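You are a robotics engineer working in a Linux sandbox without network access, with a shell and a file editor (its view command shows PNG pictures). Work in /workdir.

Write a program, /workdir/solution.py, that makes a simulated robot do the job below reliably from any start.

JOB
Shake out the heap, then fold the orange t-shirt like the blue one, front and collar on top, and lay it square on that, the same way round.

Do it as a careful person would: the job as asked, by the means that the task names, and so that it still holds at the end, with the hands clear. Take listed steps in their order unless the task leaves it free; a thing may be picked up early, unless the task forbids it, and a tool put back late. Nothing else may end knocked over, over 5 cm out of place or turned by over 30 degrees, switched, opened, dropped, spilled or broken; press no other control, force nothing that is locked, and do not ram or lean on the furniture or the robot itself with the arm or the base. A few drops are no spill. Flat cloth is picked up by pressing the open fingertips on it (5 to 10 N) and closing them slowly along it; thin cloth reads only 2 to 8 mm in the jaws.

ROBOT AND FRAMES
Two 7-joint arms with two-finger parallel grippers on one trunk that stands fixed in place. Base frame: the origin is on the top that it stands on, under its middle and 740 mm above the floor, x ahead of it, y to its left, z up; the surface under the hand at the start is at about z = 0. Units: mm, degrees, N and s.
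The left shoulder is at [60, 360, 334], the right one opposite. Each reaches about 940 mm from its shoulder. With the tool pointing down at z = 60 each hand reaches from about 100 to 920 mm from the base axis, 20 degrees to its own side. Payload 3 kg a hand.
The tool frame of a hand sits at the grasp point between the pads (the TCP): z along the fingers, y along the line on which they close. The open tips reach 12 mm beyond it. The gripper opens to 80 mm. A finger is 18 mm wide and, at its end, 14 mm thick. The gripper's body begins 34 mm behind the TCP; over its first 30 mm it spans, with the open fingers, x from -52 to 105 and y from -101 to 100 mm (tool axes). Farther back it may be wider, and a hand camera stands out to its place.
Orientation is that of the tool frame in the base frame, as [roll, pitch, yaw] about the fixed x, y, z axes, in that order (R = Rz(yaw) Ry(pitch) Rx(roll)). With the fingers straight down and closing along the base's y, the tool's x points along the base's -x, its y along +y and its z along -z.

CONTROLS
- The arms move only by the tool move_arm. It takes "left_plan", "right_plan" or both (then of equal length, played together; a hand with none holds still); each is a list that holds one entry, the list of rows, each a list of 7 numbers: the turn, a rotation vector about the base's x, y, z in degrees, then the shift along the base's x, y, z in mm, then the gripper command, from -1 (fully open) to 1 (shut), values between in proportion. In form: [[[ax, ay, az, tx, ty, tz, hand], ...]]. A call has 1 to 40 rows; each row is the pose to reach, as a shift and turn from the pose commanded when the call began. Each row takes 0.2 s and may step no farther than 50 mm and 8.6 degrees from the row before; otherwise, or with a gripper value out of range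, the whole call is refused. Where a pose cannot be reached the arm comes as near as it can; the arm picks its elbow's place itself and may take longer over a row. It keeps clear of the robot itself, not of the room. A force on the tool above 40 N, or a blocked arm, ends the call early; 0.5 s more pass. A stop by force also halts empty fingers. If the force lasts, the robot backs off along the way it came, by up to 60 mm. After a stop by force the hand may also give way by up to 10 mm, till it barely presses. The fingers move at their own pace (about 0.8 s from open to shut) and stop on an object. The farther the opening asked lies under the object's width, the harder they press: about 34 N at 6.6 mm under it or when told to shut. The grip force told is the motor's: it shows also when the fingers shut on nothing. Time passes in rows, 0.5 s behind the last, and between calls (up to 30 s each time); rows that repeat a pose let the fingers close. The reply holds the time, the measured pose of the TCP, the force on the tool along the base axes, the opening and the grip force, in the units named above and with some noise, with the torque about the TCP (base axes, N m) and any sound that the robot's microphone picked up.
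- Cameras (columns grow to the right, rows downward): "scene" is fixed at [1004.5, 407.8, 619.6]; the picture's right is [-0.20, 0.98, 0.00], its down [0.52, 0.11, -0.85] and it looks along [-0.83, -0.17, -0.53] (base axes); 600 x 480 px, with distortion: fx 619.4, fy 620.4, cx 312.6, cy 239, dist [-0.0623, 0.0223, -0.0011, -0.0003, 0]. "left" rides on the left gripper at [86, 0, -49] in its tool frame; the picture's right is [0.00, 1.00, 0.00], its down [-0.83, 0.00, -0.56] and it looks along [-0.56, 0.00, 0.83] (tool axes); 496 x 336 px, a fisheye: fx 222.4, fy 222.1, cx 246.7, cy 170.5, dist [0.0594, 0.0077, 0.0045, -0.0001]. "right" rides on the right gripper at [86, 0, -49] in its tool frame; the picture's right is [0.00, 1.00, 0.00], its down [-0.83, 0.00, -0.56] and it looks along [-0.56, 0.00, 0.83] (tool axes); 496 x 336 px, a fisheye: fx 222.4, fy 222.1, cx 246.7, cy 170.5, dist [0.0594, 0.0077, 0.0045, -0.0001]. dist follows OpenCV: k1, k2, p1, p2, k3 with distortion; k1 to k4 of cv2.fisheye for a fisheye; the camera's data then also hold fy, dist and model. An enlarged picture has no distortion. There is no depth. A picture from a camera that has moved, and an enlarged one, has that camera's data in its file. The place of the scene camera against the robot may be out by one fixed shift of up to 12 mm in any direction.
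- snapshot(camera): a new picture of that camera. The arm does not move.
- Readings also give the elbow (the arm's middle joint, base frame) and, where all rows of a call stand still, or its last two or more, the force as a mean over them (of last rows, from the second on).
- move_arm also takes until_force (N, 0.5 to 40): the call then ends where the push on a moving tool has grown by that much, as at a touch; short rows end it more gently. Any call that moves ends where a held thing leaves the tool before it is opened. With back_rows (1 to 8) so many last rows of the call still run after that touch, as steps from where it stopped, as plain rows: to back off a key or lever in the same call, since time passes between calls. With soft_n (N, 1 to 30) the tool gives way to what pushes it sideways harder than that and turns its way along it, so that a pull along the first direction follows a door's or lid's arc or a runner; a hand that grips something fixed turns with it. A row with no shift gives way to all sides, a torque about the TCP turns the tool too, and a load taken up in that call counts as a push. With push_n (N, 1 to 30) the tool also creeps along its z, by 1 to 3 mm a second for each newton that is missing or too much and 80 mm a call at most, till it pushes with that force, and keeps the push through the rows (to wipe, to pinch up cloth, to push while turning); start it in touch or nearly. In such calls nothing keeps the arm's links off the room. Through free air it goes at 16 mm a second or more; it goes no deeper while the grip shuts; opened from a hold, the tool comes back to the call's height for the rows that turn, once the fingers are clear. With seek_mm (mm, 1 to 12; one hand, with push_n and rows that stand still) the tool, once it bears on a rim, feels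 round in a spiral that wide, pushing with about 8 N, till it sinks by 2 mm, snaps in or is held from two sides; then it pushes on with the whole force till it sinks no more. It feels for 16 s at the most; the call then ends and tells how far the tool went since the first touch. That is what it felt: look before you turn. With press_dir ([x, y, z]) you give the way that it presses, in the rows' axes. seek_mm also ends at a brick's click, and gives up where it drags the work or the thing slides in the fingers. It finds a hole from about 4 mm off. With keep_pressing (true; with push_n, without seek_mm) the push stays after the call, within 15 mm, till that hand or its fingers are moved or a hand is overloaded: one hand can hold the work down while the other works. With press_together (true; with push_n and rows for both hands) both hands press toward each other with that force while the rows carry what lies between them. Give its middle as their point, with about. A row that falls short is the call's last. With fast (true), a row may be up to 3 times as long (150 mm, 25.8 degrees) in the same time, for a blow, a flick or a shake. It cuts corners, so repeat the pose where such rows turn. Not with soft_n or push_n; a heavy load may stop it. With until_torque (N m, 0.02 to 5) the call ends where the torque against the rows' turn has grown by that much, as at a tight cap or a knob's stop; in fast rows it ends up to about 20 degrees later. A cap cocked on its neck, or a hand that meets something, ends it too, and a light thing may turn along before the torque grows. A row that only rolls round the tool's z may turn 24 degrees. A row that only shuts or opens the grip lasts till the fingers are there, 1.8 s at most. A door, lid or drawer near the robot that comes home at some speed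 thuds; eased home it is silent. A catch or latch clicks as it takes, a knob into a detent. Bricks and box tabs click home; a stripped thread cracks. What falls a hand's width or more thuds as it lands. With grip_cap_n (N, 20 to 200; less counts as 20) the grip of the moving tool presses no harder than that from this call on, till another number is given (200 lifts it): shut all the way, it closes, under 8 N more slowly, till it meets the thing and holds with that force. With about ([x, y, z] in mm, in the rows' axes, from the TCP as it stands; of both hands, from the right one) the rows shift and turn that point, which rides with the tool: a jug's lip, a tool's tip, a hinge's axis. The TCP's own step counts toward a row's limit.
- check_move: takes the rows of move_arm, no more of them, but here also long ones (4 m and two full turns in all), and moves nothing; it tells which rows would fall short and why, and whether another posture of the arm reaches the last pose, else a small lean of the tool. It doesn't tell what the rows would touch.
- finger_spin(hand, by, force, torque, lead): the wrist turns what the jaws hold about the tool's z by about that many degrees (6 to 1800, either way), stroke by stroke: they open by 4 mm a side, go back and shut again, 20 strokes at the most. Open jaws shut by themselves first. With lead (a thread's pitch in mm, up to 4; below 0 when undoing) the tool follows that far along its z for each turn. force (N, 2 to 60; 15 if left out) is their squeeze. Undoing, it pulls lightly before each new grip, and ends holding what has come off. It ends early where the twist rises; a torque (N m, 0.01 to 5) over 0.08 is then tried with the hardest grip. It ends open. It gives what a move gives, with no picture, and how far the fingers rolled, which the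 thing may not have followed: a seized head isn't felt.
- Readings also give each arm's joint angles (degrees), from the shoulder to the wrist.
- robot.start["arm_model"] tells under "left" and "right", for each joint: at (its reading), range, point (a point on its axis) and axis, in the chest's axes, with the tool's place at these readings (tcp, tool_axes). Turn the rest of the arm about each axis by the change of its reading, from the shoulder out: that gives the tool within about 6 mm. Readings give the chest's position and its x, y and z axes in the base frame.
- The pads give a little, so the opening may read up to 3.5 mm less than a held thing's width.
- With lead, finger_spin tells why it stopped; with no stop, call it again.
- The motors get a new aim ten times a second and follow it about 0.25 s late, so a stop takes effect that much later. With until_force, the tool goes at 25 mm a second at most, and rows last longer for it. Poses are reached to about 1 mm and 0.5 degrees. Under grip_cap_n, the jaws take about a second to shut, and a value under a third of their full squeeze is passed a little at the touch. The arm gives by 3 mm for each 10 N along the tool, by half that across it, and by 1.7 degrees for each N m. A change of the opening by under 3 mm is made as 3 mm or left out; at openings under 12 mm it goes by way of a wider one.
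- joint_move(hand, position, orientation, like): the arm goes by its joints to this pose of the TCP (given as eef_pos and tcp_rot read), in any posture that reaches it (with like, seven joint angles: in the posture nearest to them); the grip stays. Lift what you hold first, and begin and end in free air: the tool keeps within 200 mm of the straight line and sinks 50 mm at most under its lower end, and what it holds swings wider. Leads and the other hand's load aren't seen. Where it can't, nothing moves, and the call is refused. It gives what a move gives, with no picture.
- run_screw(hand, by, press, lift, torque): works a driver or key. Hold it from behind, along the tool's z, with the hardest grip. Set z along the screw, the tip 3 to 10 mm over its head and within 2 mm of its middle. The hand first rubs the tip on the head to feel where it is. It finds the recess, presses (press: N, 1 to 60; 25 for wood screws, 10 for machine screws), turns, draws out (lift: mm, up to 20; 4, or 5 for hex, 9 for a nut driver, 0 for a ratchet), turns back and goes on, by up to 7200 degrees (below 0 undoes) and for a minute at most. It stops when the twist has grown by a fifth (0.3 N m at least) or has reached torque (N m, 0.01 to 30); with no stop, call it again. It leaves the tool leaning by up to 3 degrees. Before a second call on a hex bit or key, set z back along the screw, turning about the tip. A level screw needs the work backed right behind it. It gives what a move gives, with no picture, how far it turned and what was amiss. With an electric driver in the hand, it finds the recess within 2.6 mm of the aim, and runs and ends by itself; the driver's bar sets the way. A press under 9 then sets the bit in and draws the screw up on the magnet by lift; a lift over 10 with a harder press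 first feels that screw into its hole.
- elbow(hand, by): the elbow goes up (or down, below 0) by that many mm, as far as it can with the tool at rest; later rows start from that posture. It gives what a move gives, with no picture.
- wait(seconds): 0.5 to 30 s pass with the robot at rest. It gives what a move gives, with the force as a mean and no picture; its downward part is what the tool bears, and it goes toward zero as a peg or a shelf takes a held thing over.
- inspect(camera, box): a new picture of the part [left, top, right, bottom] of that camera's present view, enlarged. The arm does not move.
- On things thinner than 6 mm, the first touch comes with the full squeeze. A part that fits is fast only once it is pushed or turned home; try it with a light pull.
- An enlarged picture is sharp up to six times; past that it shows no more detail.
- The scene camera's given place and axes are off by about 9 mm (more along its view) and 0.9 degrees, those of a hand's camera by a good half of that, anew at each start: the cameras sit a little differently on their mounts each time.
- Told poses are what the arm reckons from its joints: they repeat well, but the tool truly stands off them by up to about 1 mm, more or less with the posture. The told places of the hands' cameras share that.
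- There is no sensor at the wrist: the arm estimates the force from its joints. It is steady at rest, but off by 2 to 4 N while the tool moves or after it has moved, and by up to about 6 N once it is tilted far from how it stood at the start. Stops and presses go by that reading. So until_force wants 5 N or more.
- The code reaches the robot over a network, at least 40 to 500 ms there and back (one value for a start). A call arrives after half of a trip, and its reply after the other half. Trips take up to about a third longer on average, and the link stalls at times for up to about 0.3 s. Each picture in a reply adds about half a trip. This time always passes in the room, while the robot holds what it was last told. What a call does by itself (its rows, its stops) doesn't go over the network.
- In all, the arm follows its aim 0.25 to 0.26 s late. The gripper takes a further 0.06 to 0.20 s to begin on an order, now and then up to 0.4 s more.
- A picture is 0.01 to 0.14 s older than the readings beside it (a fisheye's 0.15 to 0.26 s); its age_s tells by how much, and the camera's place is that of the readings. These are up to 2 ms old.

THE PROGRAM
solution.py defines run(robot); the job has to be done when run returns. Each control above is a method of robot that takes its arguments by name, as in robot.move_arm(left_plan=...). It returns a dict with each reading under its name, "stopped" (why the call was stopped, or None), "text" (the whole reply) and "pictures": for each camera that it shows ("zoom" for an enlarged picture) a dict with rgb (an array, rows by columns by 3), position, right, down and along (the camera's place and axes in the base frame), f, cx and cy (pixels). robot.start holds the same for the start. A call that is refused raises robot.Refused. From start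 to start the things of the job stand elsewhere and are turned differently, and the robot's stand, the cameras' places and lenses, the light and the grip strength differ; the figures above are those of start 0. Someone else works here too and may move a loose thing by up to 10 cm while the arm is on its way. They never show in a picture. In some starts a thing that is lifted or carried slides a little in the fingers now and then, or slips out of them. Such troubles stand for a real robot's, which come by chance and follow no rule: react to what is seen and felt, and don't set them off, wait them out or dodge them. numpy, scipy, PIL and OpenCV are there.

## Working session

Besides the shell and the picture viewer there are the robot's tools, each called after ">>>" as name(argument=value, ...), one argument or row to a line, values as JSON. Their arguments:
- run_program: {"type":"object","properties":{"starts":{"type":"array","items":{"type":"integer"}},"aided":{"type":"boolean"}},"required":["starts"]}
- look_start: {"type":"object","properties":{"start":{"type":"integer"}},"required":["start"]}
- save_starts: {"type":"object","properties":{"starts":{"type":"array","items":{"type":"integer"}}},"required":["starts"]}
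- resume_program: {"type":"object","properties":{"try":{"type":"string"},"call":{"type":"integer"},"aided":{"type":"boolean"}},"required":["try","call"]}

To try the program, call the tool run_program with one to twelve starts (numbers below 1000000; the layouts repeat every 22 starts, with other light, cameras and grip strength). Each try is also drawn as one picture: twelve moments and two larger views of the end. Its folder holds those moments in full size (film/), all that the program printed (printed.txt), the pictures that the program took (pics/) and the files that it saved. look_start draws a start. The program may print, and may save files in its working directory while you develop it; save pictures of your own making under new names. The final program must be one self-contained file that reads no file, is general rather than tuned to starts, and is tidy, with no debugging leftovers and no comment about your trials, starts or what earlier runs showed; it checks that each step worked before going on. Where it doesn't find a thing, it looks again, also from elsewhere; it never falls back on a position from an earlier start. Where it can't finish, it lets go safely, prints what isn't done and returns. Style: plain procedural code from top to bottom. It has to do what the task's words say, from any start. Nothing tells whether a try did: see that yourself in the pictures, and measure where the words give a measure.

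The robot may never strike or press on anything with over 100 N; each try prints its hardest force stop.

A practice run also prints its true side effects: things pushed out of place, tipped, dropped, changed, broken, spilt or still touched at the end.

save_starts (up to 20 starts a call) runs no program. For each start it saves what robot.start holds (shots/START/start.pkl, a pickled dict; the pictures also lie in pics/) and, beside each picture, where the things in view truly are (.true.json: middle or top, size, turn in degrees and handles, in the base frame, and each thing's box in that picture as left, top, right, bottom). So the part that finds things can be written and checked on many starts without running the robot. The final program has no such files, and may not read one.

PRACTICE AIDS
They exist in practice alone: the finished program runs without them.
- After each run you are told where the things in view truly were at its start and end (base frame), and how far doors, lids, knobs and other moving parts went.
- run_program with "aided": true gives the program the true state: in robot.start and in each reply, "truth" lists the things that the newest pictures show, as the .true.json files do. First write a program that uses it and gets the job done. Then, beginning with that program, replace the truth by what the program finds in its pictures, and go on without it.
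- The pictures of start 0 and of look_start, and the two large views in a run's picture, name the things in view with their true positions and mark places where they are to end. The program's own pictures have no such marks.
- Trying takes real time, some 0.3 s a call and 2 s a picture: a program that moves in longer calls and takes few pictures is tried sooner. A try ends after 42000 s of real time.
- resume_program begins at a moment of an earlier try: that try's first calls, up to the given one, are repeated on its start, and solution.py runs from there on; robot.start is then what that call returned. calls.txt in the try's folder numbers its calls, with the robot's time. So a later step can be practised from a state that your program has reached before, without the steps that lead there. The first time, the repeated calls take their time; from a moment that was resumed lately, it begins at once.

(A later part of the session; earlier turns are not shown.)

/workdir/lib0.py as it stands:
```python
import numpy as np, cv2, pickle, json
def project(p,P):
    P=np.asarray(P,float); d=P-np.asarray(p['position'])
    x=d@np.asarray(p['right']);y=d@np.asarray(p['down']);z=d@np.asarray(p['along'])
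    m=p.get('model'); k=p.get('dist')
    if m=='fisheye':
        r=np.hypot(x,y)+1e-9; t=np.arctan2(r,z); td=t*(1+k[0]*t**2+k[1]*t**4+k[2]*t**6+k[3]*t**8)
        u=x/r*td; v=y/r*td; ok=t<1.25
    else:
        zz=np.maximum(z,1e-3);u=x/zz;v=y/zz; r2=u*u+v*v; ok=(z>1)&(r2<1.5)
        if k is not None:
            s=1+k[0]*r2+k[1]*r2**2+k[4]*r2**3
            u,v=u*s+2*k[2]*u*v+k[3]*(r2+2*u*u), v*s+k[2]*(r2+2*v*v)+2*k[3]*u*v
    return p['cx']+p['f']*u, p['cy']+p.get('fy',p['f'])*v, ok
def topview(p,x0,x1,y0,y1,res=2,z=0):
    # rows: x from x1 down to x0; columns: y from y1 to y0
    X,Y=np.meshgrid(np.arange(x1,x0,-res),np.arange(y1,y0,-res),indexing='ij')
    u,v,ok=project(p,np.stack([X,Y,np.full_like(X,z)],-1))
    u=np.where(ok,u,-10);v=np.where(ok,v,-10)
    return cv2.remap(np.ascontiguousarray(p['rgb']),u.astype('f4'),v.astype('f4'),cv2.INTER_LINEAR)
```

>>> run_program(
  starts=[10,32,54,76,98,120],
  aided=true,
)

```text
start 10: the program ran to its end; ended at 65 s after 27 calls; force stops 1, the hardest at 136 N; side effects: none; picture: runs/005_start10/film.png
truly, at the start (base frame, mm): orange t-shirt middle [363.0, 434.0, 33.0], its own corners (two of the hem, then the upper outer ends) [[416.0, 344.0, 3.0], [404.0, 433.0, 1.0], [422.0, 515.0, 4.0], [277.0, 381.0, 1.0]], the middle of its top edge [305.0, 517.0, 11.0], 23% lying open; folded blue t-shirt middle [584.0, 299.0, 30.0], turned 175.0 degrees; folded yellow t-shirt middle [589.0, 294.0, 10.0], turned 172.0 degrees
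truly, at the end (base frame, mm): orange t-shirt middle [450.0, 208.0, 27.0], its own corners (two of the hem, then the upper outer ends) [[637.0, 218.0, 43.0], [487.0, 240.0, 29.0], [289.0, 251.0, 13.0], [566.0, 195.0, 18.0]], the middle of its top edge [413.0, 230.0, 2.0], 35% lying open; folded blue t-shirt middle [584.0, 299.0, 30.0], turned 175.0 degrees; folded yellow t-shirt middle [589.0, 294.0, 10.0], turned 172.0 degrees
37, -12, 2], [351, -6, 1], [434, -134, 1]] neck [363.0, -160.0, 5.0] open 0.24 top 104.0
corner 2
[pressed] t=38.2 real=417 l:[355.0, -17.2, 14.8] op 51.9 F [-1.0, 5.3, 24.2] r:[399.4, -249.8, 150.0] op 0.0 F [-0.5, 1.5, 1.9]
     own [[498, -96, 2], [437, -12, 2], [351, -4, 1], [434, -134, 1]] neck [363.0, -160.0, 5.0] open 0.24 top 88.0
[shut] t=43.9 real=562 l:[354.1, -18.3, 15.2] op 7.8 F [-3.1, -1.7, 17.8] r:[399.4, -249.8, 150.0] op 0.0 F [-0.5, 1.6, 2.1]
     own [[498, -96, 2], [437, -12, 2], [354, -11, 0], [434, -134, 1]] neck [360.0, -158.0, 3.0] open 0.22 top 89.0
[both] t=47.7 real=649 l:[450.6, 201.6, 449.2] op 7.0 F [0.7, 0.0, -0.6] r:[449.7, -199.4, 449.8] op 0.0 F [-1.6, -0.4, -0.2]
     own [[524, 207, 109], [466, 263, 251], [451, 203, 432], [437, 185, 101]] neck [373.0, 223.0, 285.0] open 0.13 top 463.0
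  off left 80.7 stopped in row 6 (right hand): the force on the tool changed by as much as was asked; the commanded pose now lies on the row's line, as far along as the tool got
  off right 81.4 stopped in row 6 (right hand): the force on the tool changed by as much as was asked; the commanded pose now lies on the row's line, as far along as the tool got
[stretched] t=50.7 real=709 l:[451.1, 249.3, 448.8] op 7.0 F [0.7, -0.7, -1.1] r:[449.8, -248.6, 449.1] op 0.0 F [-1.3, 0.0, 1.8]
     own [[521, 232, 106], [449, 289, 245], [452, 251, 431], [438, 207, 100]] neck [370.0, 256.0, 281.0] open 0.13 top 462.0
[snap scene diag] t=53.7 real=786 l:[499.7, 239.3, 450.4] op 7.0 F [-0.1, -1.3, -1.1] r:[499.7, -239.2, 451.1] op 0.0 F [0.1, 0.6, 0.6]
     own [[571, 236, 97], [487, 259, 241], [500, 241, 433], [498, 196, 93]] neck [426.0, 244.0, 274.0] open 0.13 top 463.0
[down] t=58.0 real=888 l:[279.3, 239.2, 40.2] op 7.0 F [1.2, 0.0, -0.3] r:[280.3, -239.0, 40.8] op 0.0 F [0.1, -1.3, 1.3]
     own [[637, 218, 43], [487, 240, 29], [280, 241, 23], [566, 195, 18]] neck [413.0, 230.0, 2.0] open 0.34 top 78.0
  off left 235.8 None
  off right 397.2 None
[snap right top] t=63.7 real=1000 l:[293.4, 288.5, 165.3] op 52.6 F [1.2, -0.8, -0.9] r:[294.8, -247.6, 170.7] op 51.9 F [-0.8, -0.9, 0.4]
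     own [[637, 218, 43], [487, 240, 29], [289, 251, 13], [566, 195, 18]] neck [413.0, 230.0, 2.0] open 0.35 top 78.0
[snap scene ] t=63.7 real=1002 l:[293.4, 288.5, 165.3] op 52.6 F [1.2, -0.8, -0.9] r:[294.8, -247.6, 170.7] op 51.9 F [-0.8, -0.9, 0.4]
     own [[637, 218, 43], [487, 240, 29], [289, 251, 13], [566, 195, 18]] neck [413.0, 230.0, 2.0] open 0.35 top 78.0

start 32: the program ran to its end; ended at 62 s after 27 calls; force stops 1, the hardest at 40 N; side effects: toddler tee is still touched; picture: runs/005_start32/film.png
truly, at the start (base frame, mm): orange t-shirt middle [363.0, 434.0, 33.0], its own corners (two of the hem, then the upper outer ends) [[416.0, 344.0, 3.0], [404.0, 433.0, 1.0], [422.0, 515.0, 4.0], [277.0, 381.0, 1.0]], the middle of its top edge [305.0, 517.0, 11.0], 23% lying open; folded blue t-shirt middle [584.0, 299.0, 30.0], turned 175.0 degrees; folded yellow t-shirt middle [589.0, 294.0, 10.0], turned 172.0 degrees
truly, at the end (base frame, mm): orange t-shirt middle [386.0, 284.0, 24.0], its own corners (two of the hem, then the upper outer ends) [[573.0, 344.0, 52.0], [459.0, 326.0, 1.0], [274.0, 320.0, 17.0], [517.0, 224.0, 42.0]], the middle of its top edge [351.0, 331.0, 2.0], 35% lying open; folded blue t-shirt middle [584.0, 299.0, 30.0], turned 175.0 degrees; folded yellow t-shirt middle [589.0, 294.0, 10.0], turned 172.0 degrees; sewing board middle [592.0, 130.0, -157.0], turned -90.0 degrees
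, 0.4] r:[399.4, 149.8, 723.0] op 0.0 F [1.7, 0.6, 2.3]
     own [[481, -94, 1], [454, -32, 1], [357, -21, 1], [437, -122, 1]] neck [407.0, -143.0, 1.0] open 0.22 top 101.0
[snap left laid2] t=35.1 real=376 l:[399.4, 220.1, 300.0] op 80.0 F [-0.3, 0.2, -0.2] r:[399.7, -250.3, 150.2] op 0.0 F [-0.4, 0.7, 1.3]
     own [[481, -94, 1], [454, -32, 1], [357, -21, 1], [437, -122, 1]] neck [407.0, -143.0, 1.0] open 0.22 top 101.0
corner 2
  off left 7.0 None
[pressed] t=38.8 real=417 l:[358.9, -34.2, 17.4] op 51.8 F [-3.3, 2.3, 18.0] r:[399.7, -250.2, 150.4] op 0.0 F [-0.3, 0.2, 0.7]
     own [[481, -94, 1], [455, -33, 1], [357, -21, 1], [437, -122, 1]] neck [405.0, -145.0, 2.0] open 0.22 top 67.0
[shut] t=41.5 real=510 l:[360.4, -34.5, 17.1] op 9.6 F [1.3, 1.6, 17.8] r:[399.7, -250.2, 150.4] op 0.0 F [-0.3, 0.3, 0.7]
     own [[481, -94, 2], [455, -33, 1], [355, -24, 1], [438, -122, 1]] neck [402.0, -152.0, 2.0] open 0.21 top 66.0
  off left 6.3 None
[both] t=45.1 real=621 l:[449.4, 202.1, 444.1] op 9.3 F [0.9, 0.3, -1.6] r:[449.6, -199.8, 450.0] op 0.0 F [0.5, 0.2, 1.3]
     own [[495, 197, 152], [425, 200, 260], [446, 205, 422], [450, 124, 174]] neck [371.0, 197.0, 342.0] open 0.13 top 468.0
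[stretched] t=51.1 real=801 l:[450.1, 329.1, 448.7] op 9.3 F [0.8, -1.4, 0.2] r:[449.8, -330.7, 450.5] op 0.0 F [0.7, 1.7, 2.2]
     own [[500, 325, 157], [427, 329, 265], [447, 332, 427], [449, 250, 179]] neck [372.0, 328.0, 347.0] open 0.13 top 473.0
[snap scene diag] t=54.2 real=910 l:[499.9, 320.0, 451.4] op 9.3 F [0.4, 1.8, 0.4] r:[500.3, -319.4, 450.8] op 0.0 F [0.6, 1.1, 0.7]
     own [[533, 339, 148], [472, 320, 265], [496, 323, 429], [508, 247, 168]] neck [431.0, 324.0, 340.0] open 0.13 top 472.0
[down] t=58.3 real=1050 l:[279.7, 320.3, 40.2] op 9.3 F [1.3, 0.7, 0.9] r:[279.9, -320.4, 39.5] op 0.0 F [0.8, 1.1, 1.9]
     own [[573, 344, 52], [459, 326, 1], [276, 323, 18], [517, 224, 42]] neck [351.0, 332.0, 3.0] open 0.34 top 68.0
  off left 306.4 None
  off right 530.5 None
[snap right top] t=60.3 real=1110 l:[281.1, 322.7, 47.9] op 52.1 F [0.4, 1.1, -0.6] r:[281.0, -322.4, 48.7] op 52.1 F [0.7, 1.9, 1.0]
     own [[573, 344, 52], [459, 326, 1], [274, 320, 17], [517, 224, 42]] neck [351.0, 331.0, 2.0] open 0.35 top 62.0
[snap scene ] t=60.3 real=1125 l:[281.1, 322.7, 47.9] op 52.1 F [0.4, 1.1, -0.6] r:[281.0, -322.4, 48.7] op 52.1 F [0.7, 1.9, 1.0]
     own [[573, 344, 52], [459, 326, 1], [274, 320, 17], [517, 224, 42]] neck [351.0, 331.0, 2.0] open 0.35 top 62.0

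start 54: the program ran to its end; ended at 63 s after 27 calls; force stops 1, the hardest at 64 N; side effects: toddler tee is still touched; picture: runs/005_start54/film.png
truly, at the start (base frame, mm): orange t-shirt middle [363.0, 434.0, 33.0], its own corners (two of the hem, then the upper outer ends) [[416.0, 344.0, 3.0], [404.0, 433.0, 1.0], [422.0, 515.0, 4.0], [277.0, 381.0, 1.0]], the middle of its top edge [305.0, 517.0, 11.0], 23% lying open; folded blue t-shirt middle [584.0, 299.0, 30.0], turned 175.0 degrees; folded yellow t-shirt middle [589.0, 294.0, 10.0], turned 172.0 degrees
truly, at the end (base frame, mm): orange t-shirt middle [334.0, 290.0, 25.0], its own corners (two of the hem, then the upper outer ends) [[375.0, 291.0, 28.0], [315.0, 323.0, 18.0], [442.0, 313.0, 14.0], [455.0, 218.0, 20.0]], the middle of its top edge [417.0, 254.0, 8.0], 23% lying open; folded blue t-shirt middle [584.0, 299.0, 30.0], turned 175.0 degrees; folded yellow t-shirt middle [589.0, 294.0, 10.0], turned 172.0 degrees; sewing board middle [592.0, 130.0, -157.0], turned -90.0 degrees
99.7, 149.3, 722.2] op 0.0 F [-0.9, 1.5, 2.2]
     own [[502, -77, 2], [446, -26, 2], [321, -37, 1], [433, -132, 1]] neck [363.0, -150.0, 5.0] open 0.21 top 112.0
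[snap left laid2] t=33.9 real=401 l:[399.6, 220.1, 299.8] op 79.8 F [1.4, 1.4, -0.3] r:[400.1, -250.1, 150.2] op 0.0 F [-1.7, 3.4, 0.0]
     own [[502, -77, 2], [446, -26, 2], [321, -37, 1], [433, -132, 1]] neck [363.0, -150.0, 5.0] open 0.21 top 112.0
corner 1
  off left 8.7 None
[pressed] t=37.1 real=438 l:[444.1, -38.8, 19.1] op 52.2 F [-2.9, 4.2, 23.0] r:[400.2, -249.6, 150.5] op 0.0 F [-2.6, 3.2, -0.9]
     own [[502, -77, 2], [447, -26, 1], [321, -37, 1], [435, -133, 1]] neck [356.0, -153.0, 5.0] open 0.21 top 91.0
[shut] t=39.6 real=518 l:[444.5, -40.6, 19.7] op 8.4 F [-2.4, 0.3, 22.2] r:[400.2, -249.6, 150.6] op 0.0 F [-2.6, 3.1, -0.9]
     own [[504, -74, 2], [449, -28, 1], [321, -37, 1], [440, -138, 1]] neck [350.0, -153.0, 5.0] open 0.21 top 90.0
  off left 9.4 None
[both] t=42.4 real=601 l:[448.9, 201.4, 440.8] op 7.8 F [-0.9, 1.4, 0.4] r:[449.8, -199.7, 449.7] op 0.0 F [-0.3, 1.2, 0.4]
     own [[509, 164, 375], [463, 199, 399], [428, 214, 240], [533, 108, 269]] neck [423.0, 101.0, 262.0] open 0.13 top 474.0
[stretched] t=48.2 real=760 l:[450.0, 330.0, 450.3] op 7.8 F [1.3, 0.0, -0.2] r:[449.8, -330.3, 449.6] op 0.0 F [-0.5, 3.4, 1.7]
     own [[510, 291, 384], [464, 327, 408], [429, 324, 248], [530, 224, 281]] neck [420.0, 219.0, 276.0] open 0.14 top 483.0
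[snap scene diag] t=50.9 real=845 l:[500.3, 320.5, 450.5] op 7.8 F [2.3, 1.5, 1.3] r:[500.6, -319.8, 451.1] op 0.0 F [-0.8, 3.3, -1.1]
     own [[558, 292, 372], [513, 319, 407], [515, 302, 245], [571, 244, 261]] neck [442.0, 234.0, 262.0] open 0.13 top 482.0
[down] t=54.7 real=957 l:[279.9, 320.2, 39.8] op 7.8 F [1.1, 1.2, 2.4] r:[280.3, -320.2, 40.5] op 0.0 F [0.6, 3.0, 1.6]
     own [[373, 292, 30], [306, 322, 18], [441, 314, 15], [456, 219, 20]] neck [417.0, 254.0, 9.0] open 0.22 top 79.0
  off left 280.5 None
  off right 530.5 None
[snap right top] t=62.6 real=1113 l:[279.5, 330.0, 76.9] op 52.5 F [-0.5, 2.9, -0.2] r:[281.2, -321.7, 48.0] op 51.9 F [0.6, 3.3, 2.2]
     own [[374, 291, 28], [315, 323, 18], [442, 313, 13], [455, 219, 20]] neck [417.0, 254.0, 8.0] open 0.23 top 91.0
[snap scene ] t=62.6 real=1119 l:[279.5, 330.0, 76.9] op 52.5 F [-0.5, 2.9, -0.2] r:[281.2, -321.7, 48.0] op 51.9 F [0.6, 3.3, 2.2]
     own [[375, 291, 28], [315, 323, 18], [442, 313, 14], [455, 219, 20]] neck [417.0, 254.0, 8.0] open 0.23 top 91.0

start 76: the program ran to its end; ended at 69 s after 27 calls; force stops 1, the hardest at 45 N; side effects: none; picture: runs/005_start76/film.png
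truly, at the start (base frame, mm): orange t-shirt middle [363.0, 434.0, 33.0], its own corners (two of the hem, then the upper outer ends) [[416.0, 344.0, 3.0], [404.0, 433.0, 1.0], [422.0, 515.0, 4.0], [277.0, 381.0, 1.0]], the middle of its top edge [305.0, 517.0, 11.0], 23% lying open; folded blue t-shirt middle [584.0, 299.0, 30.0], turned 175.0 degrees; folded yellow t-shirt middle [589.0, 294.0, 10.0], turned 172.0 degrees
truly, at the end (base frame, mm): orange t-shirt middle [362.0, 262.0, 19.0], its own corners (two of the hem, then the upper outer ends) [[380.0, 305.0, 24.0], [307.0, 314.0, 15.0], [450.0, 309.0, 18.0], [515.0, 174.0, 1.0]], the middle of its top edge [453.0, 219.0, 7.0], 26% lying open; folded blue t-shirt middle [584.0, 299.0, 30.0], turned 175.0 degrees; folded yellow t-shirt middle [589.0, 294.0, 10.0], turned 172.0 degrees
[413.0, -140.0, 2.0] open 0.22 top 104.0
corner 1
  off left 9.7 None
[pressed] t=41.3 real=456 l:[450.0, -42.3, 20.0] op 52.4 F [-1.5, 3.1, 20.9] r:[400.0, -249.6, 150.3] op 0.0 F [-1.9, -0.4, -0.5]
     own [[478, -95, 2], [452, -29, 1], [344, -28, 1], [437, -115, 1]] neck [413.0, -141.0, 2.0] open 0.23 top 78.0
[shut] t=43.8 real=530 l:[450.6, -43.1, 20.3] op 8.3 F [-2.3, 0.6, 21.0] r:[400.0, -249.6, 150.4] op 0.0 F [-2.0, -0.5, -0.5]
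     own [[495, -95, 2], [460, -30, 1], [345, -28, 1], [441, -123, 1]] neck [412.0, -147.0, 2.0] open 0.22 top 77.0
  off left 9.0 None
[both] t=46.8 real=612 l:[449.6, 202.0, 441.2] op 7.0 F [-1.3, 0.3, -0.2] r:[450.0, -199.5, 449.6] op 0.0 F [-2.1, -2.1, -0.1]
     own [[497, 185, 340], [460, 214, 399], [453, 220, 238], [541, 144, 224]] neck [433.0, 104.0, 238.0] open 0.14 top 467.0
  off left 23.9 stopped in row 12 (right hand): the force on the tool changed by as much as was asked; the commanded pose now lies on the row's line, as far along as the tool got
  off right 23.9 stopped in row 12 (right hand): the force on the tool changed by as much as was asked; the commanded pose now lies on the row's line, as far along as the tool got
[stretched] t=52.2 real=748 l:[449.0, 306.2, 447.9] op 7.0 F [-0.4, 0.4, 1.6] r:[450.2, -306.1, 449.6] op 0.0 F [-1.9, -1.1, -0.5]
     own [[496, 289, 346], [459, 319, 405], [449, 304, 242], [540, 232, 233]] neck [437.0, 201.0, 248.0] open 0.14 top 474.0
[snap scene diag] t=55.5 real=848 l:[500.6, 295.8, 450.6] op 7.0 F [-0.8, 0.8, 1.0] r:[500.0, -296.4, 450.4] op 0.0 F [-0.1, -0.7, 1.3]
     own [[545, 286, 345], [512, 308, 406], [500, 303, 236], [599, 248, 232]] neck [475.0, 216.0, 237.0] open 0.14 top 476.0
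[down] t=60.6 real=994 l:[281.3, 296.1, 40.2] op 7.0 F [-0.1, 1.9, 0.9] r:[280.0, -296.3, 40.1] op 0.0 F [0.2, -2.0, -0.3]
     own [[378, 306, 24], [301, 311, 13], [450, 309, 18], [514, 175, 2]] neck [453.0, 219.0, 7.0] open 0.24 top 72.0
  off left 252.7 None
  off right 482.9 None
[snap right top] t=67.2 real=1123 l:[280.4, 317.2, 121.3] op 51.7 F [-0.8, 0.1, 1.6] r:[279.5, -316.3, 115.2] op 51.5 F [-0.1, -1.8, -0.1]
     own [[380, 305, 24], [307, 314, 15], [450, 309, 18], [515, 174, 1]] neck [453.0, 219.0, 7.0] open 0.26 top 73.0
[snap scene ] t=67.2 real=1125 l:[280.4, 317.2, 121.3] op 51.7 F [-0.8, 0.1, 1.6] r:[279.5, -316.3, 115.2] op 51.5 F [-0.1, -1.8, -0.1]
     own [[380, 305, 24], [307, 314, 15], [450, 309, 18], [515, 174, 1]] neck [453.0, 219.0, 7.0] open 0.26 top 73.0

start 98: the program ran to its end; ended at 62 s after 27 calls; force stops 1, the hardest at 44 N; side effects: toddler tee is still touched; picture: runs/005_start98/film.png
truly, at the start (base frame, mm): orange t-shirt middle [363.0, 434.0, 33.0], its own corners (two of the hem, then the upper outer ends) [[416.0, 344.0, 3.0], [404.0, 433.0, 1.0], [422.0, 515.0, 4.0], [277.0, 381.0, 1.0]], the middle of its top edge [305.0, 517.0, 11.0], 23% lying open; folded blue t-shirt middle [584.0, 299.0, 30.0], turned 175.0 degrees; folded yellow t-shirt middle [589.0, 294.0, 10.0], turned 172.0 degrees
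truly, at the end (base frame, mm): orange t-shirt middle [411.0, 289.0, 26.0], its own corners (two of the hem, then the upper outer ends) [[590.0, 222.0, 47.0], [456.0, 381.0, 2.0], [272.0, 325.0, 20.0], [541.0, 294.0, 48.0]], the middle of its top edge [417.0, 349.0, 2.0], 34% lying open; folded blue t-shirt middle [584.0, 299.0, 30.0], turned 175.0 degrees; folded yellow t-shirt middle [589.0, 294.0, 10.0], turned 172.0 degrees
 301.1] op 79.6 F [0.4, 0.0, 1.0] r:[399.8, 149.8, 723.0] op 0.0 F [1.2, 0.8, 0.2]
     own [[503, -71, 2], [450, -14, 2], [341, -13, 1], [433, -131, 1]] neck [395.0, -146.0, 2.0] open 0.22 top 112.0
[snap left laid2] t=33.7 real=360 l:[399.5, 219.2, 300.4] op 79.6 F [0.9, 0.3, 0.8] r:[400.0, -250.9, 149.2] op 0.0 F [1.3, -1.1, -1.3]
     own [[503, -71, 2], [450, -14, 2], [341, -13, 1], [433, -131, 1]] neck [395.0, -146.0, 2.0] open 0.22 top 112.0
corner 2
[pressed] t=37.2 real=385 l:[343.7, -25.5, 15.2] op 51.7 F [-0.8, 0.2, 12.1] r:[400.0, -250.6, 149.2] op 0.0 F [1.2, -0.7, -1.5]
     own [[503, -71, 2], [450, -14, 2], [340, -13, 1], [433, -131, 1]] neck [395.0, -146.0, 2.0] open 0.22 top 112.0
[shut] t=39.2 real=439 l:[343.4, -26.5, 15.5] op 6.3 F [-2.8, -0.8, 11.6] r:[400.0, -250.6, 149.2] op 0.0 F [1.3, -0.8, -1.4]
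     own [[503, -71, 2], [450, -14, 2], [340, -13, 1], [433, -131, 1]] neck [395.0, -147.0, 2.0] open 0.2 top 112.0
[both] t=42.6 real=541 l:[449.1, 200.3, 450.8] op 6.1 F [-1.5, 0.2, -1.3] r:[450.4, -199.7, 449.1] op 0.0 F [1.3, 0.0, 0.6]
     own [[496, 173, 124], [477, 237, 258], [448, 208, 432], [398, 197, 121]] neck [469.0, 221.0, 289.0] open 0.12 top 473.0
[stretched] t=48.4 real=799 l:[449.7, 329.7, 450.4] op 6.1 F [-0.9, 0.0, -1.3] r:[450.4, -330.5, 449.2] op 0.0 F [2.2, 0.1, 2.1]
     own [[497, 280, 124], [473, 362, 256], [449, 338, 432], [402, 309, 120]] neck [467.0, 346.0, 287.0] open 0.13 top 472.0
[snap scene diag] t=51.3 real=915 l:[500.4, 319.9, 450.9] op 6.1 F [-1.2, -0.1, -1.0] r:[499.9, -320.7, 450.8] op 0.0 F [1.8, 0.2, 1.3]
     own [[554, 266, 116], [517, 352, 253], [499, 328, 432], [457, 290, 110]] neck [509.0, 336.0, 284.0] open 0.12 top 473.0
[down] t=55.4 real=1048 l:[279.7, 320.1, 40.5] op 6.1 F [-1.4, 0.5, -1.0] r:[279.5, -320.7, 40.3] op 0.0 F [1.5, 0.3, 1.1]
     own [[590, 222, 47], [456, 381, 2], [279, 328, 22], [541, 294, 48]] neck [417.0, 349.0, 2.0] open 0.33 top 73.0
  off left 306.3 None
  off right 530.9 None
[snap right top] t=61.2 real=1153 l:[280.7, 322.8, 48.2] op 52.4 F [-0.9, 0.3, -0.9] r:[280.3, -321.9, 48.0] op 52.0 F [1.6, 0.3, 0.7]
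     own [[590, 222, 47], [456, 381, 2], [272, 325, 20], [541, 294, 48]] neck [417.0, 349.0, 2.0] open 0.34 top 72.0
[snap scene ] t=61.2 real=1163 l:[280.7, 322.8, 48.2] op 52.4 F [-0.9, 0.3, -0.9] r:[280.3, -321.9, 48.0] op 52.0 F [1.6, 0.3, 0.7]
     own [[590, 222, 47], [456, 381, 2], [272, 325, 20], [541, 294, 48]] neck [417.0, 349.0, 2.0] open 0.34 top 72.0

start 120: the program ran to its end; ended at 56 s after 27 calls; force stops 1, the hardest at 43 N; side effects: toddler tee is still touched; picture: runs/005_start120/film.png
truly, at the start (base frame, mm): orange t-shirt middle [363.0, 434.0, 33.0], its own corners (two of the hem, then the upper outer ends) [[416.0, 344.0, 3.0], [404.0, 433.0, 1.0], [422.0, 515.0, 4.0], [277.0, 381.0, 1.0]], the middle of its top edge [305.0, 517.0, 11.0], 23% lying open; folded blue t-shirt middle [584.0, 299.0, 30.0], turned 175.0 degrees; folded yellow t-shirt middle [589.0, 294.0, 10.0], turned 172.0 degrees
truly, at the end (base frame, mm): orange t-shirt middle [381.0, 274.0, 19.0], its own corners (two of the hem, then the upper outer ends) [[384.0, 342.0, 2.0], [281.0, 315.0, 7.0], [463.0, 350.0, 21.0], [532.0, 205.0, 42.0]], the middle of its top edge [475.0, 217.0, 23.0], 32% lying open; folded blue t-shirt middle [584.0, 299.0, 30.0], turned 175.0 degrees; folded yellow t-shirt middle [589.0, 294.0, 10.0], turned 172.0 degrees
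50.2, 300.3] op 79.6 F [0.4, -0.1, 1.4] r:[400.7, 149.4, 723.8] op 0.0 F [0.4, 0.4, 1.2]
     own [[497, -95, 2], [431, -7, 2], [332, -28, 1], [441, -126, 1]] neck [392.0, -149.0, 2.0] open 0.23 top 106.0
[snap left laid2] t=33.3 real=392 l:[399.8, 219.8, 300.2] op 79.6 F [-0.2, -0.2, 0.2] r:[398.7, -250.0, 150.1] op 0.0 F [-1.2, 1.7, -0.2]
     own [[497, -95, 2], [431, -7, 2], [332, -28, 1], [441, -126, 1]] neck [392.0, -149.0, 2.0] open 0.23 top 106.0
corner 1
[pressed] t=36.7 real=420 l:[430.2, -19.2, 15.7] op 51.8 F [-0.9, 3.3, 11.7] r:[398.9, -249.6, 150.4] op 0.0 F [-0.8, 1.4, 0.0]
     own [[497, -95, 2], [432, -7, 1], [332, -28, 1], [441, -126, 1]] neck [392.0, -149.0, 2.0] open 0.23 top 85.0
[shut] t=38.7 real=481 l:[430.2, -20.2, 15.9] op 8.6 F [0.7, -0.3, 11.3] r:[398.8, -249.7, 150.4] op 0.0 F [-0.8, 1.5, 0.0]
     own [[502, -83, 2], [432, -18, 2], [332, -28, 1], [441, -126, 1]] neck [392.0, -149.0, 2.0] open 0.21 top 85.0
[both] t=41.5 real=565 l:[450.1, 200.7, 450.2] op 8.2 F [2.1, 1.8, -1.7] r:[449.1, -200.2, 450.5] op 0.0 F [0.4, -0.4, -1.1]
     own [[447, 249, 359], [450, 199, 436], [450, 242, 247], [522, 141, 171]] neck [438.0, 112.0, 196.0] open 0.13 top 472.0
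[stretched] t=47.3 real=700 l:[450.1, 330.2, 449.8] op 8.2 F [1.3, 1.2, -2.4] r:[449.1, -330.0, 450.2] op 0.0 F [0.2, 1.3, -1.5]
     own [[446, 375, 355], [450, 328, 436], [453, 341, 240], [523, 247, 174]] neck [434.0, 219.0, 201.0] open 0.14 top 472.0
[snap scene diag] t=50.2 real=776 l:[499.9, 319.5, 451.4] op 8.2 F [1.6, 1.2, -0.5] r:[500.2, -320.7, 450.3] op 0.0 F [0.6, 0.9, -0.6]
     own [[485, 343, 342], [500, 318, 437], [485, 333, 234], [539, 245, 162]] neck [469.0, 231.0, 190.0] open 0.15 top 472.0
[down] t=54.4 real=888 l:[279.1, 320.3, 40.4] op 8.2 F [1.4, 1.9, -1.1] r:[279.9, -319.9, 40.1] op 0.0 F [1.8, 0.3, 0.1]
     own [[384, 342, 2], [279, 317, 26], [463, 350, 21], [532, 205, 42]] neck [475.0, 217.0, 23.0] open 0.31 top 66.0
  off left 306.9 None
  off right 530.8 None
[snap right top] t=55.9 real=929 l:[280.3, 321.8, 48.1] op 52.2 F [1.4, 1.4, -0.9] r:[280.8, -322.1, 48.1] op 51.9 F [-0.2, 0.6, -0.2]
     own [[384, 342, 2], [281, 315, 7], [463, 350, 21], [532, 205, 42]] neck [475.0, 217.0, 23.0] open 0.32 top 65.0
[snap scene ] t=55.9 real=937 l:[280.3, 321.8, 48.1] op 52.2 F [1.4, 1.4, -0.9] r:[280.8, -322.1, 48.1] op 51.9 F [-0.2, 0.6, -0.2]
     own [[384, 342, 2], [281, 315, 7], [463, 350, 21], [532, 205, 42]] neck [475.0, 217.0, 23.0] open 0.32 top 65.0
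```

```bash
cd /workdir; ls -la --time-style=full-iso runs/005_*/printed.txt runs/005_*/solution.py runs/005_*/film.png | cut -c30-; head -24 runs/005_start10/printed.txt | cut -c1-330; cat runs/005_start10/calls.txt | tr '\n' ';'
```

```text
424 1970-01-01 00:00:00.000000000 +0000 runs/005_start10/film.png
146 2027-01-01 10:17:46.313484928 +0000 runs/005_start10/printed.txt
298 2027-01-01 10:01:03.391935584 +0000 runs/005_start10/solution.py
258 1970-01-01 00:00:00.000000000 +0000 runs/005_start120/film.png
769 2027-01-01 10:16:42.353481870 +0000 runs/005_start120/printed.txt
298 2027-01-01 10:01:04.935877164 +0000 runs/005_start120/solution.py
916 1970-01-01 00:00:00.000000000 +0000 runs/005_start32/film.png
805 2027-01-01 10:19:45.869490644 +0000 runs/005_start32/printed.txt
298 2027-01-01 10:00:59.836571706 +0000 runs/005_start32/solution.py
250 1970-01-01 00:00:00.000000000 +0000 runs/005_start54/film.png
804 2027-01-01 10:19:41.877490453 +0000 runs/005_start54/printed.txt
298 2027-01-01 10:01:02.428400198 +0000 runs/005_start54/solution.py
983 1970-01-01 00:00:00.000000000 +0000 runs/005_start76/film.png
205 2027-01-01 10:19:51.001490889 +0000 runs/005_start76/printed.txt
298 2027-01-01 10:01:04.937047936 +0000 runs/005_start76/solution.py
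296 1970-01-01 00:00:00.000000000 +0000 runs/005_start98/film.png
733 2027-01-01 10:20:29.385492724 +0000 runs/005_start98/printed.txt
298 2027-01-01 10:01:06.059804779 +0000 runs/005_start98/solution.py
[start] t=0.0 real=0 l:[342.7, 515.6, 352.9] op 80.0 F [0.0, 0.0, 0.0] r:[596.3, 34.3, 342.9] op 80.0 F [0.0, 0.0, 0.0]
     own [[416, 344, 3], [404, 433, 1], [422, 515, 4], [277, 381, 1]] neck [305.0, 517.0, 11.0] open 0.23 top 117.0
[lifted] t=11.3 real=182 l:[399.4, -79.7, 400.0] op 4.3 F [0.1, -1.5, 0.7] r:[400.0, -349.8, 299.2] op 80.0 F [-0.9, 2.6, -0.5]
     own [[471, -83, 241], [428, -14, 258], [338, -39, 170], [426, -131, 167]] neck [353.0, -160.0, 215.0] open 0.15 top 420.0
[snap scene shaken] t=14.0 real=239 l:[399.5, -80.1, 400.3] op 4.3 F [-0.2, -0.6, 0.8] r:[400.0, -349.8, 299.9] op 80.0 F [-2.0, 2.6, -0.9]
     own [[474, -88, 237], [416, -22, 254], [348, -26, 170], [423, -126, 164]] neck [383.0, -149.0, 211.0] open 0.15 top 420.0
  off left 349.6 stopped in row 4 (left hand): the force on the tool passed its limit at 136 N (the readings are from after the stop) (hand on the other arm); the commanded pose is now the measured one
  off right 65.0 stopped in row 4 (left hand): the force on the tool passed its limit at 136 N (the readings are from after the stop) (hand on the other arm); the commanded pose is now the measured one
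[snap right laid] t=15.8 real=272 l:[399.1, -81.4, 322.0] op 4.3 F [-0.9, -1.4, 1.6] r:[399.3, -265.0, 301.0] op 80.0 F [-1.8, 3.0, -0.2]
     own [[476, -79, 156], [416, -23, 173], [344, -28, 89], [419, -133, 85]] neck [377.0, -151.0, 131.0] open 0.16 top 341.0
corner 3
  off right 323.3 None
[pressed] t=17.5 real=297 l:[399.9, -79.9, 320.6] op 4.3 F [0.4, 0.0, -0.1] r:[399.2, -264.5, 300.2] op 51.9 F [-2.3, 2.2, -0.1]
     own [[474, -79, 156], [417, -24, 173], [353, -25, 89], [423, -130, 85]] neck [386.0, -153.0, 133.0] open 0.15 top 341.0
[shut] t=19.1 real=330 l:[400.0, -79.9, 320.6] op 4.3 F [0.3, 0.2, 0.2] r:[399.4, -264.6, 300.4] op 0.0 F [-2.1, 1.5, -0.9]
     own [[474, -79, 156], [417, -23, 174], [349, -24, 90], [423, -128, 85]] neck [383.0, -152.0, 132.0] open 0.15 top 341.0
[lifted2] t=27.8 real=383 l:[400.4, 451.8, 299.2] op 79.6 F [-0.9, -0.7, 0.8] r:[400.0, 149.7, 660.2] op 0.0 F [0.1, -0.7, -1.3]
     own [[498, -96, 2], [437, -12, 2], [351, -6, 1], [434, -134, 1]] neck [363.0, -160.0, 5.0] open 0.24 top 104.0
  off right 62.3 None
[snap scene shaken2] t=29.3 real=386 l:[400.3, 452.1, 299.2] op 79.6 F [-1.1, -0.7, 0.6] r:[400.3, 149.6, 722.3] op 0.0 F [-1.7, 1.8, 0.2]
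     own [[498, -96, 2], [437, -12, 2], [351, -6, 1], [434, -134, 1]] neck [363.0, -160.0, 5.0] open 0.24 top 104.0
[snap left laid2] t=34.5 real=391 l:[400.7, 222.0, 298.5] op 79.6 F [-0.9, -0.1, 2.0] r:[399.2, -250.2, 149.6] op 0.0 F [-0.3, 1.6, 2.1]
     own [[498, -96, 2], [437, -12, 2], [351, -6, 1], [434, -134, 1]] neck [363.0, -160.0, 5.0] open 0.24 top 104.0
corner 2
1 3.7 s move_arm;2 6.4 s move_arm;3 11.3 s move_arm;4 14.0 s move_arm;5 14.2 s snapshot;6 15.8 s move_arm;7 16.0 s snapshot;8 17.5 s move_arm;9 19.1 s move_arm;10 24.3 s move_arm;11 27.8 s move_arm;12 29.3 s move_arm;13 29.6 s snapshot;14 34.5 s move_arm;15 34.7 s snapshot;16 38.2 s move_arm;17 43.9 s move_arm;18 47.7 s move_arm;19 50.7 s move_arm;20 51.8 s move_arm;21 53.7 s move_arm;22 53.9 s snapshot;23 58.0 s move_arm;24 63.7 s move_arm;25 64.0 s snapshot;26 64.3 s inspect;27 64.6 s snapshot;
```

View /workdir/runs/005_start10/film.png

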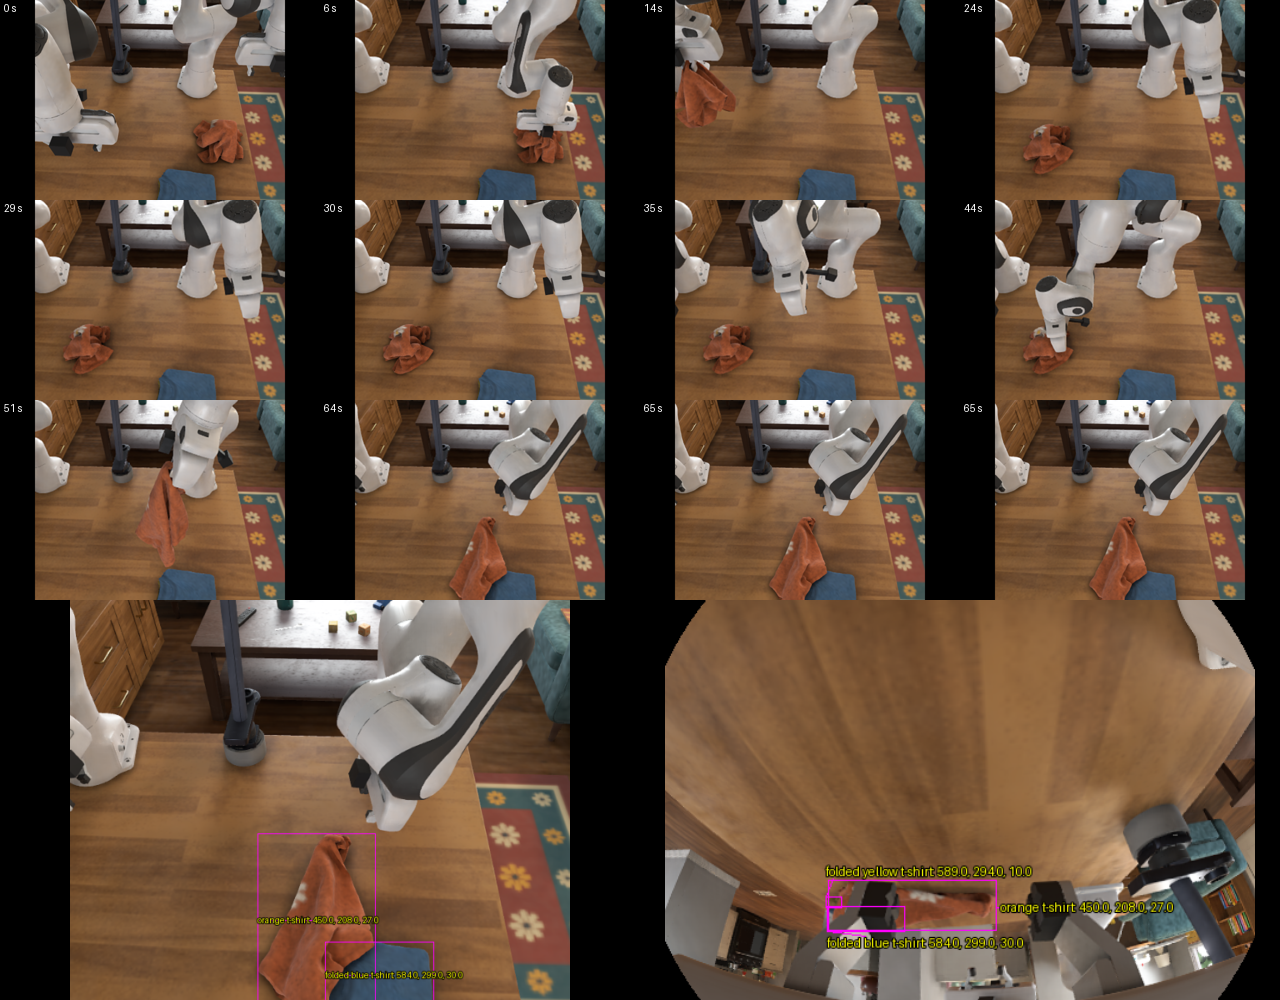

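```bash
cd /workdir; cat >> lib0.py <<'E'
from PIL import Image
def load(path):
    p=json.load(open(path.replace('.png','.json'))); p['rgb']=np.array(Image.open(path).convert('RGB')); return p
def grid(ims,n,path='/tmp/m.png'):
    h=max(i.shape[0] for i in ims);w=max(i.shape[1] for i in ims)
    W=np.zeros((h*((len(ims)+n-1)//n),w*n,3),np.uint8)
    for k,i in enumerate(ims): W[k//n*h:k//n*h+i.shape[0],k%n*w:k%n*w+i.shape[1]]=i if i.ndim==3 else i[...,None]
    Image.fromarray(W).save(path)
E
ls runs/005_start32/pics; python3 -c "
from lib0 import *
import glob
ims=[]
for s in [10,32,98]:
    f=sorted(glob.glob(f'runs/005_start{s}/pics/*scene.png'))[-1]
    ims.append(topview(load(f),200,700,50,550,1,15))
ims.append(topview(load('runs/003_start0/pics/002_right.png'),400,680,-140,140,.56,40))
grid(ims,4)
"
```

```text
000_left.json
000_left.png
000_right.json
000_right.png
000_scene.json
000_scene.png
007_scene.json
007_scene.png
009_right.json
009_right.png
017_scene.json
017_scene.png
020_left.json
020_left.png
029_scene.json
029_scene.png
033_right.json
033_right.png
034_zoom.json
034_zoom.png
035_scene.json
035_scene.png
```

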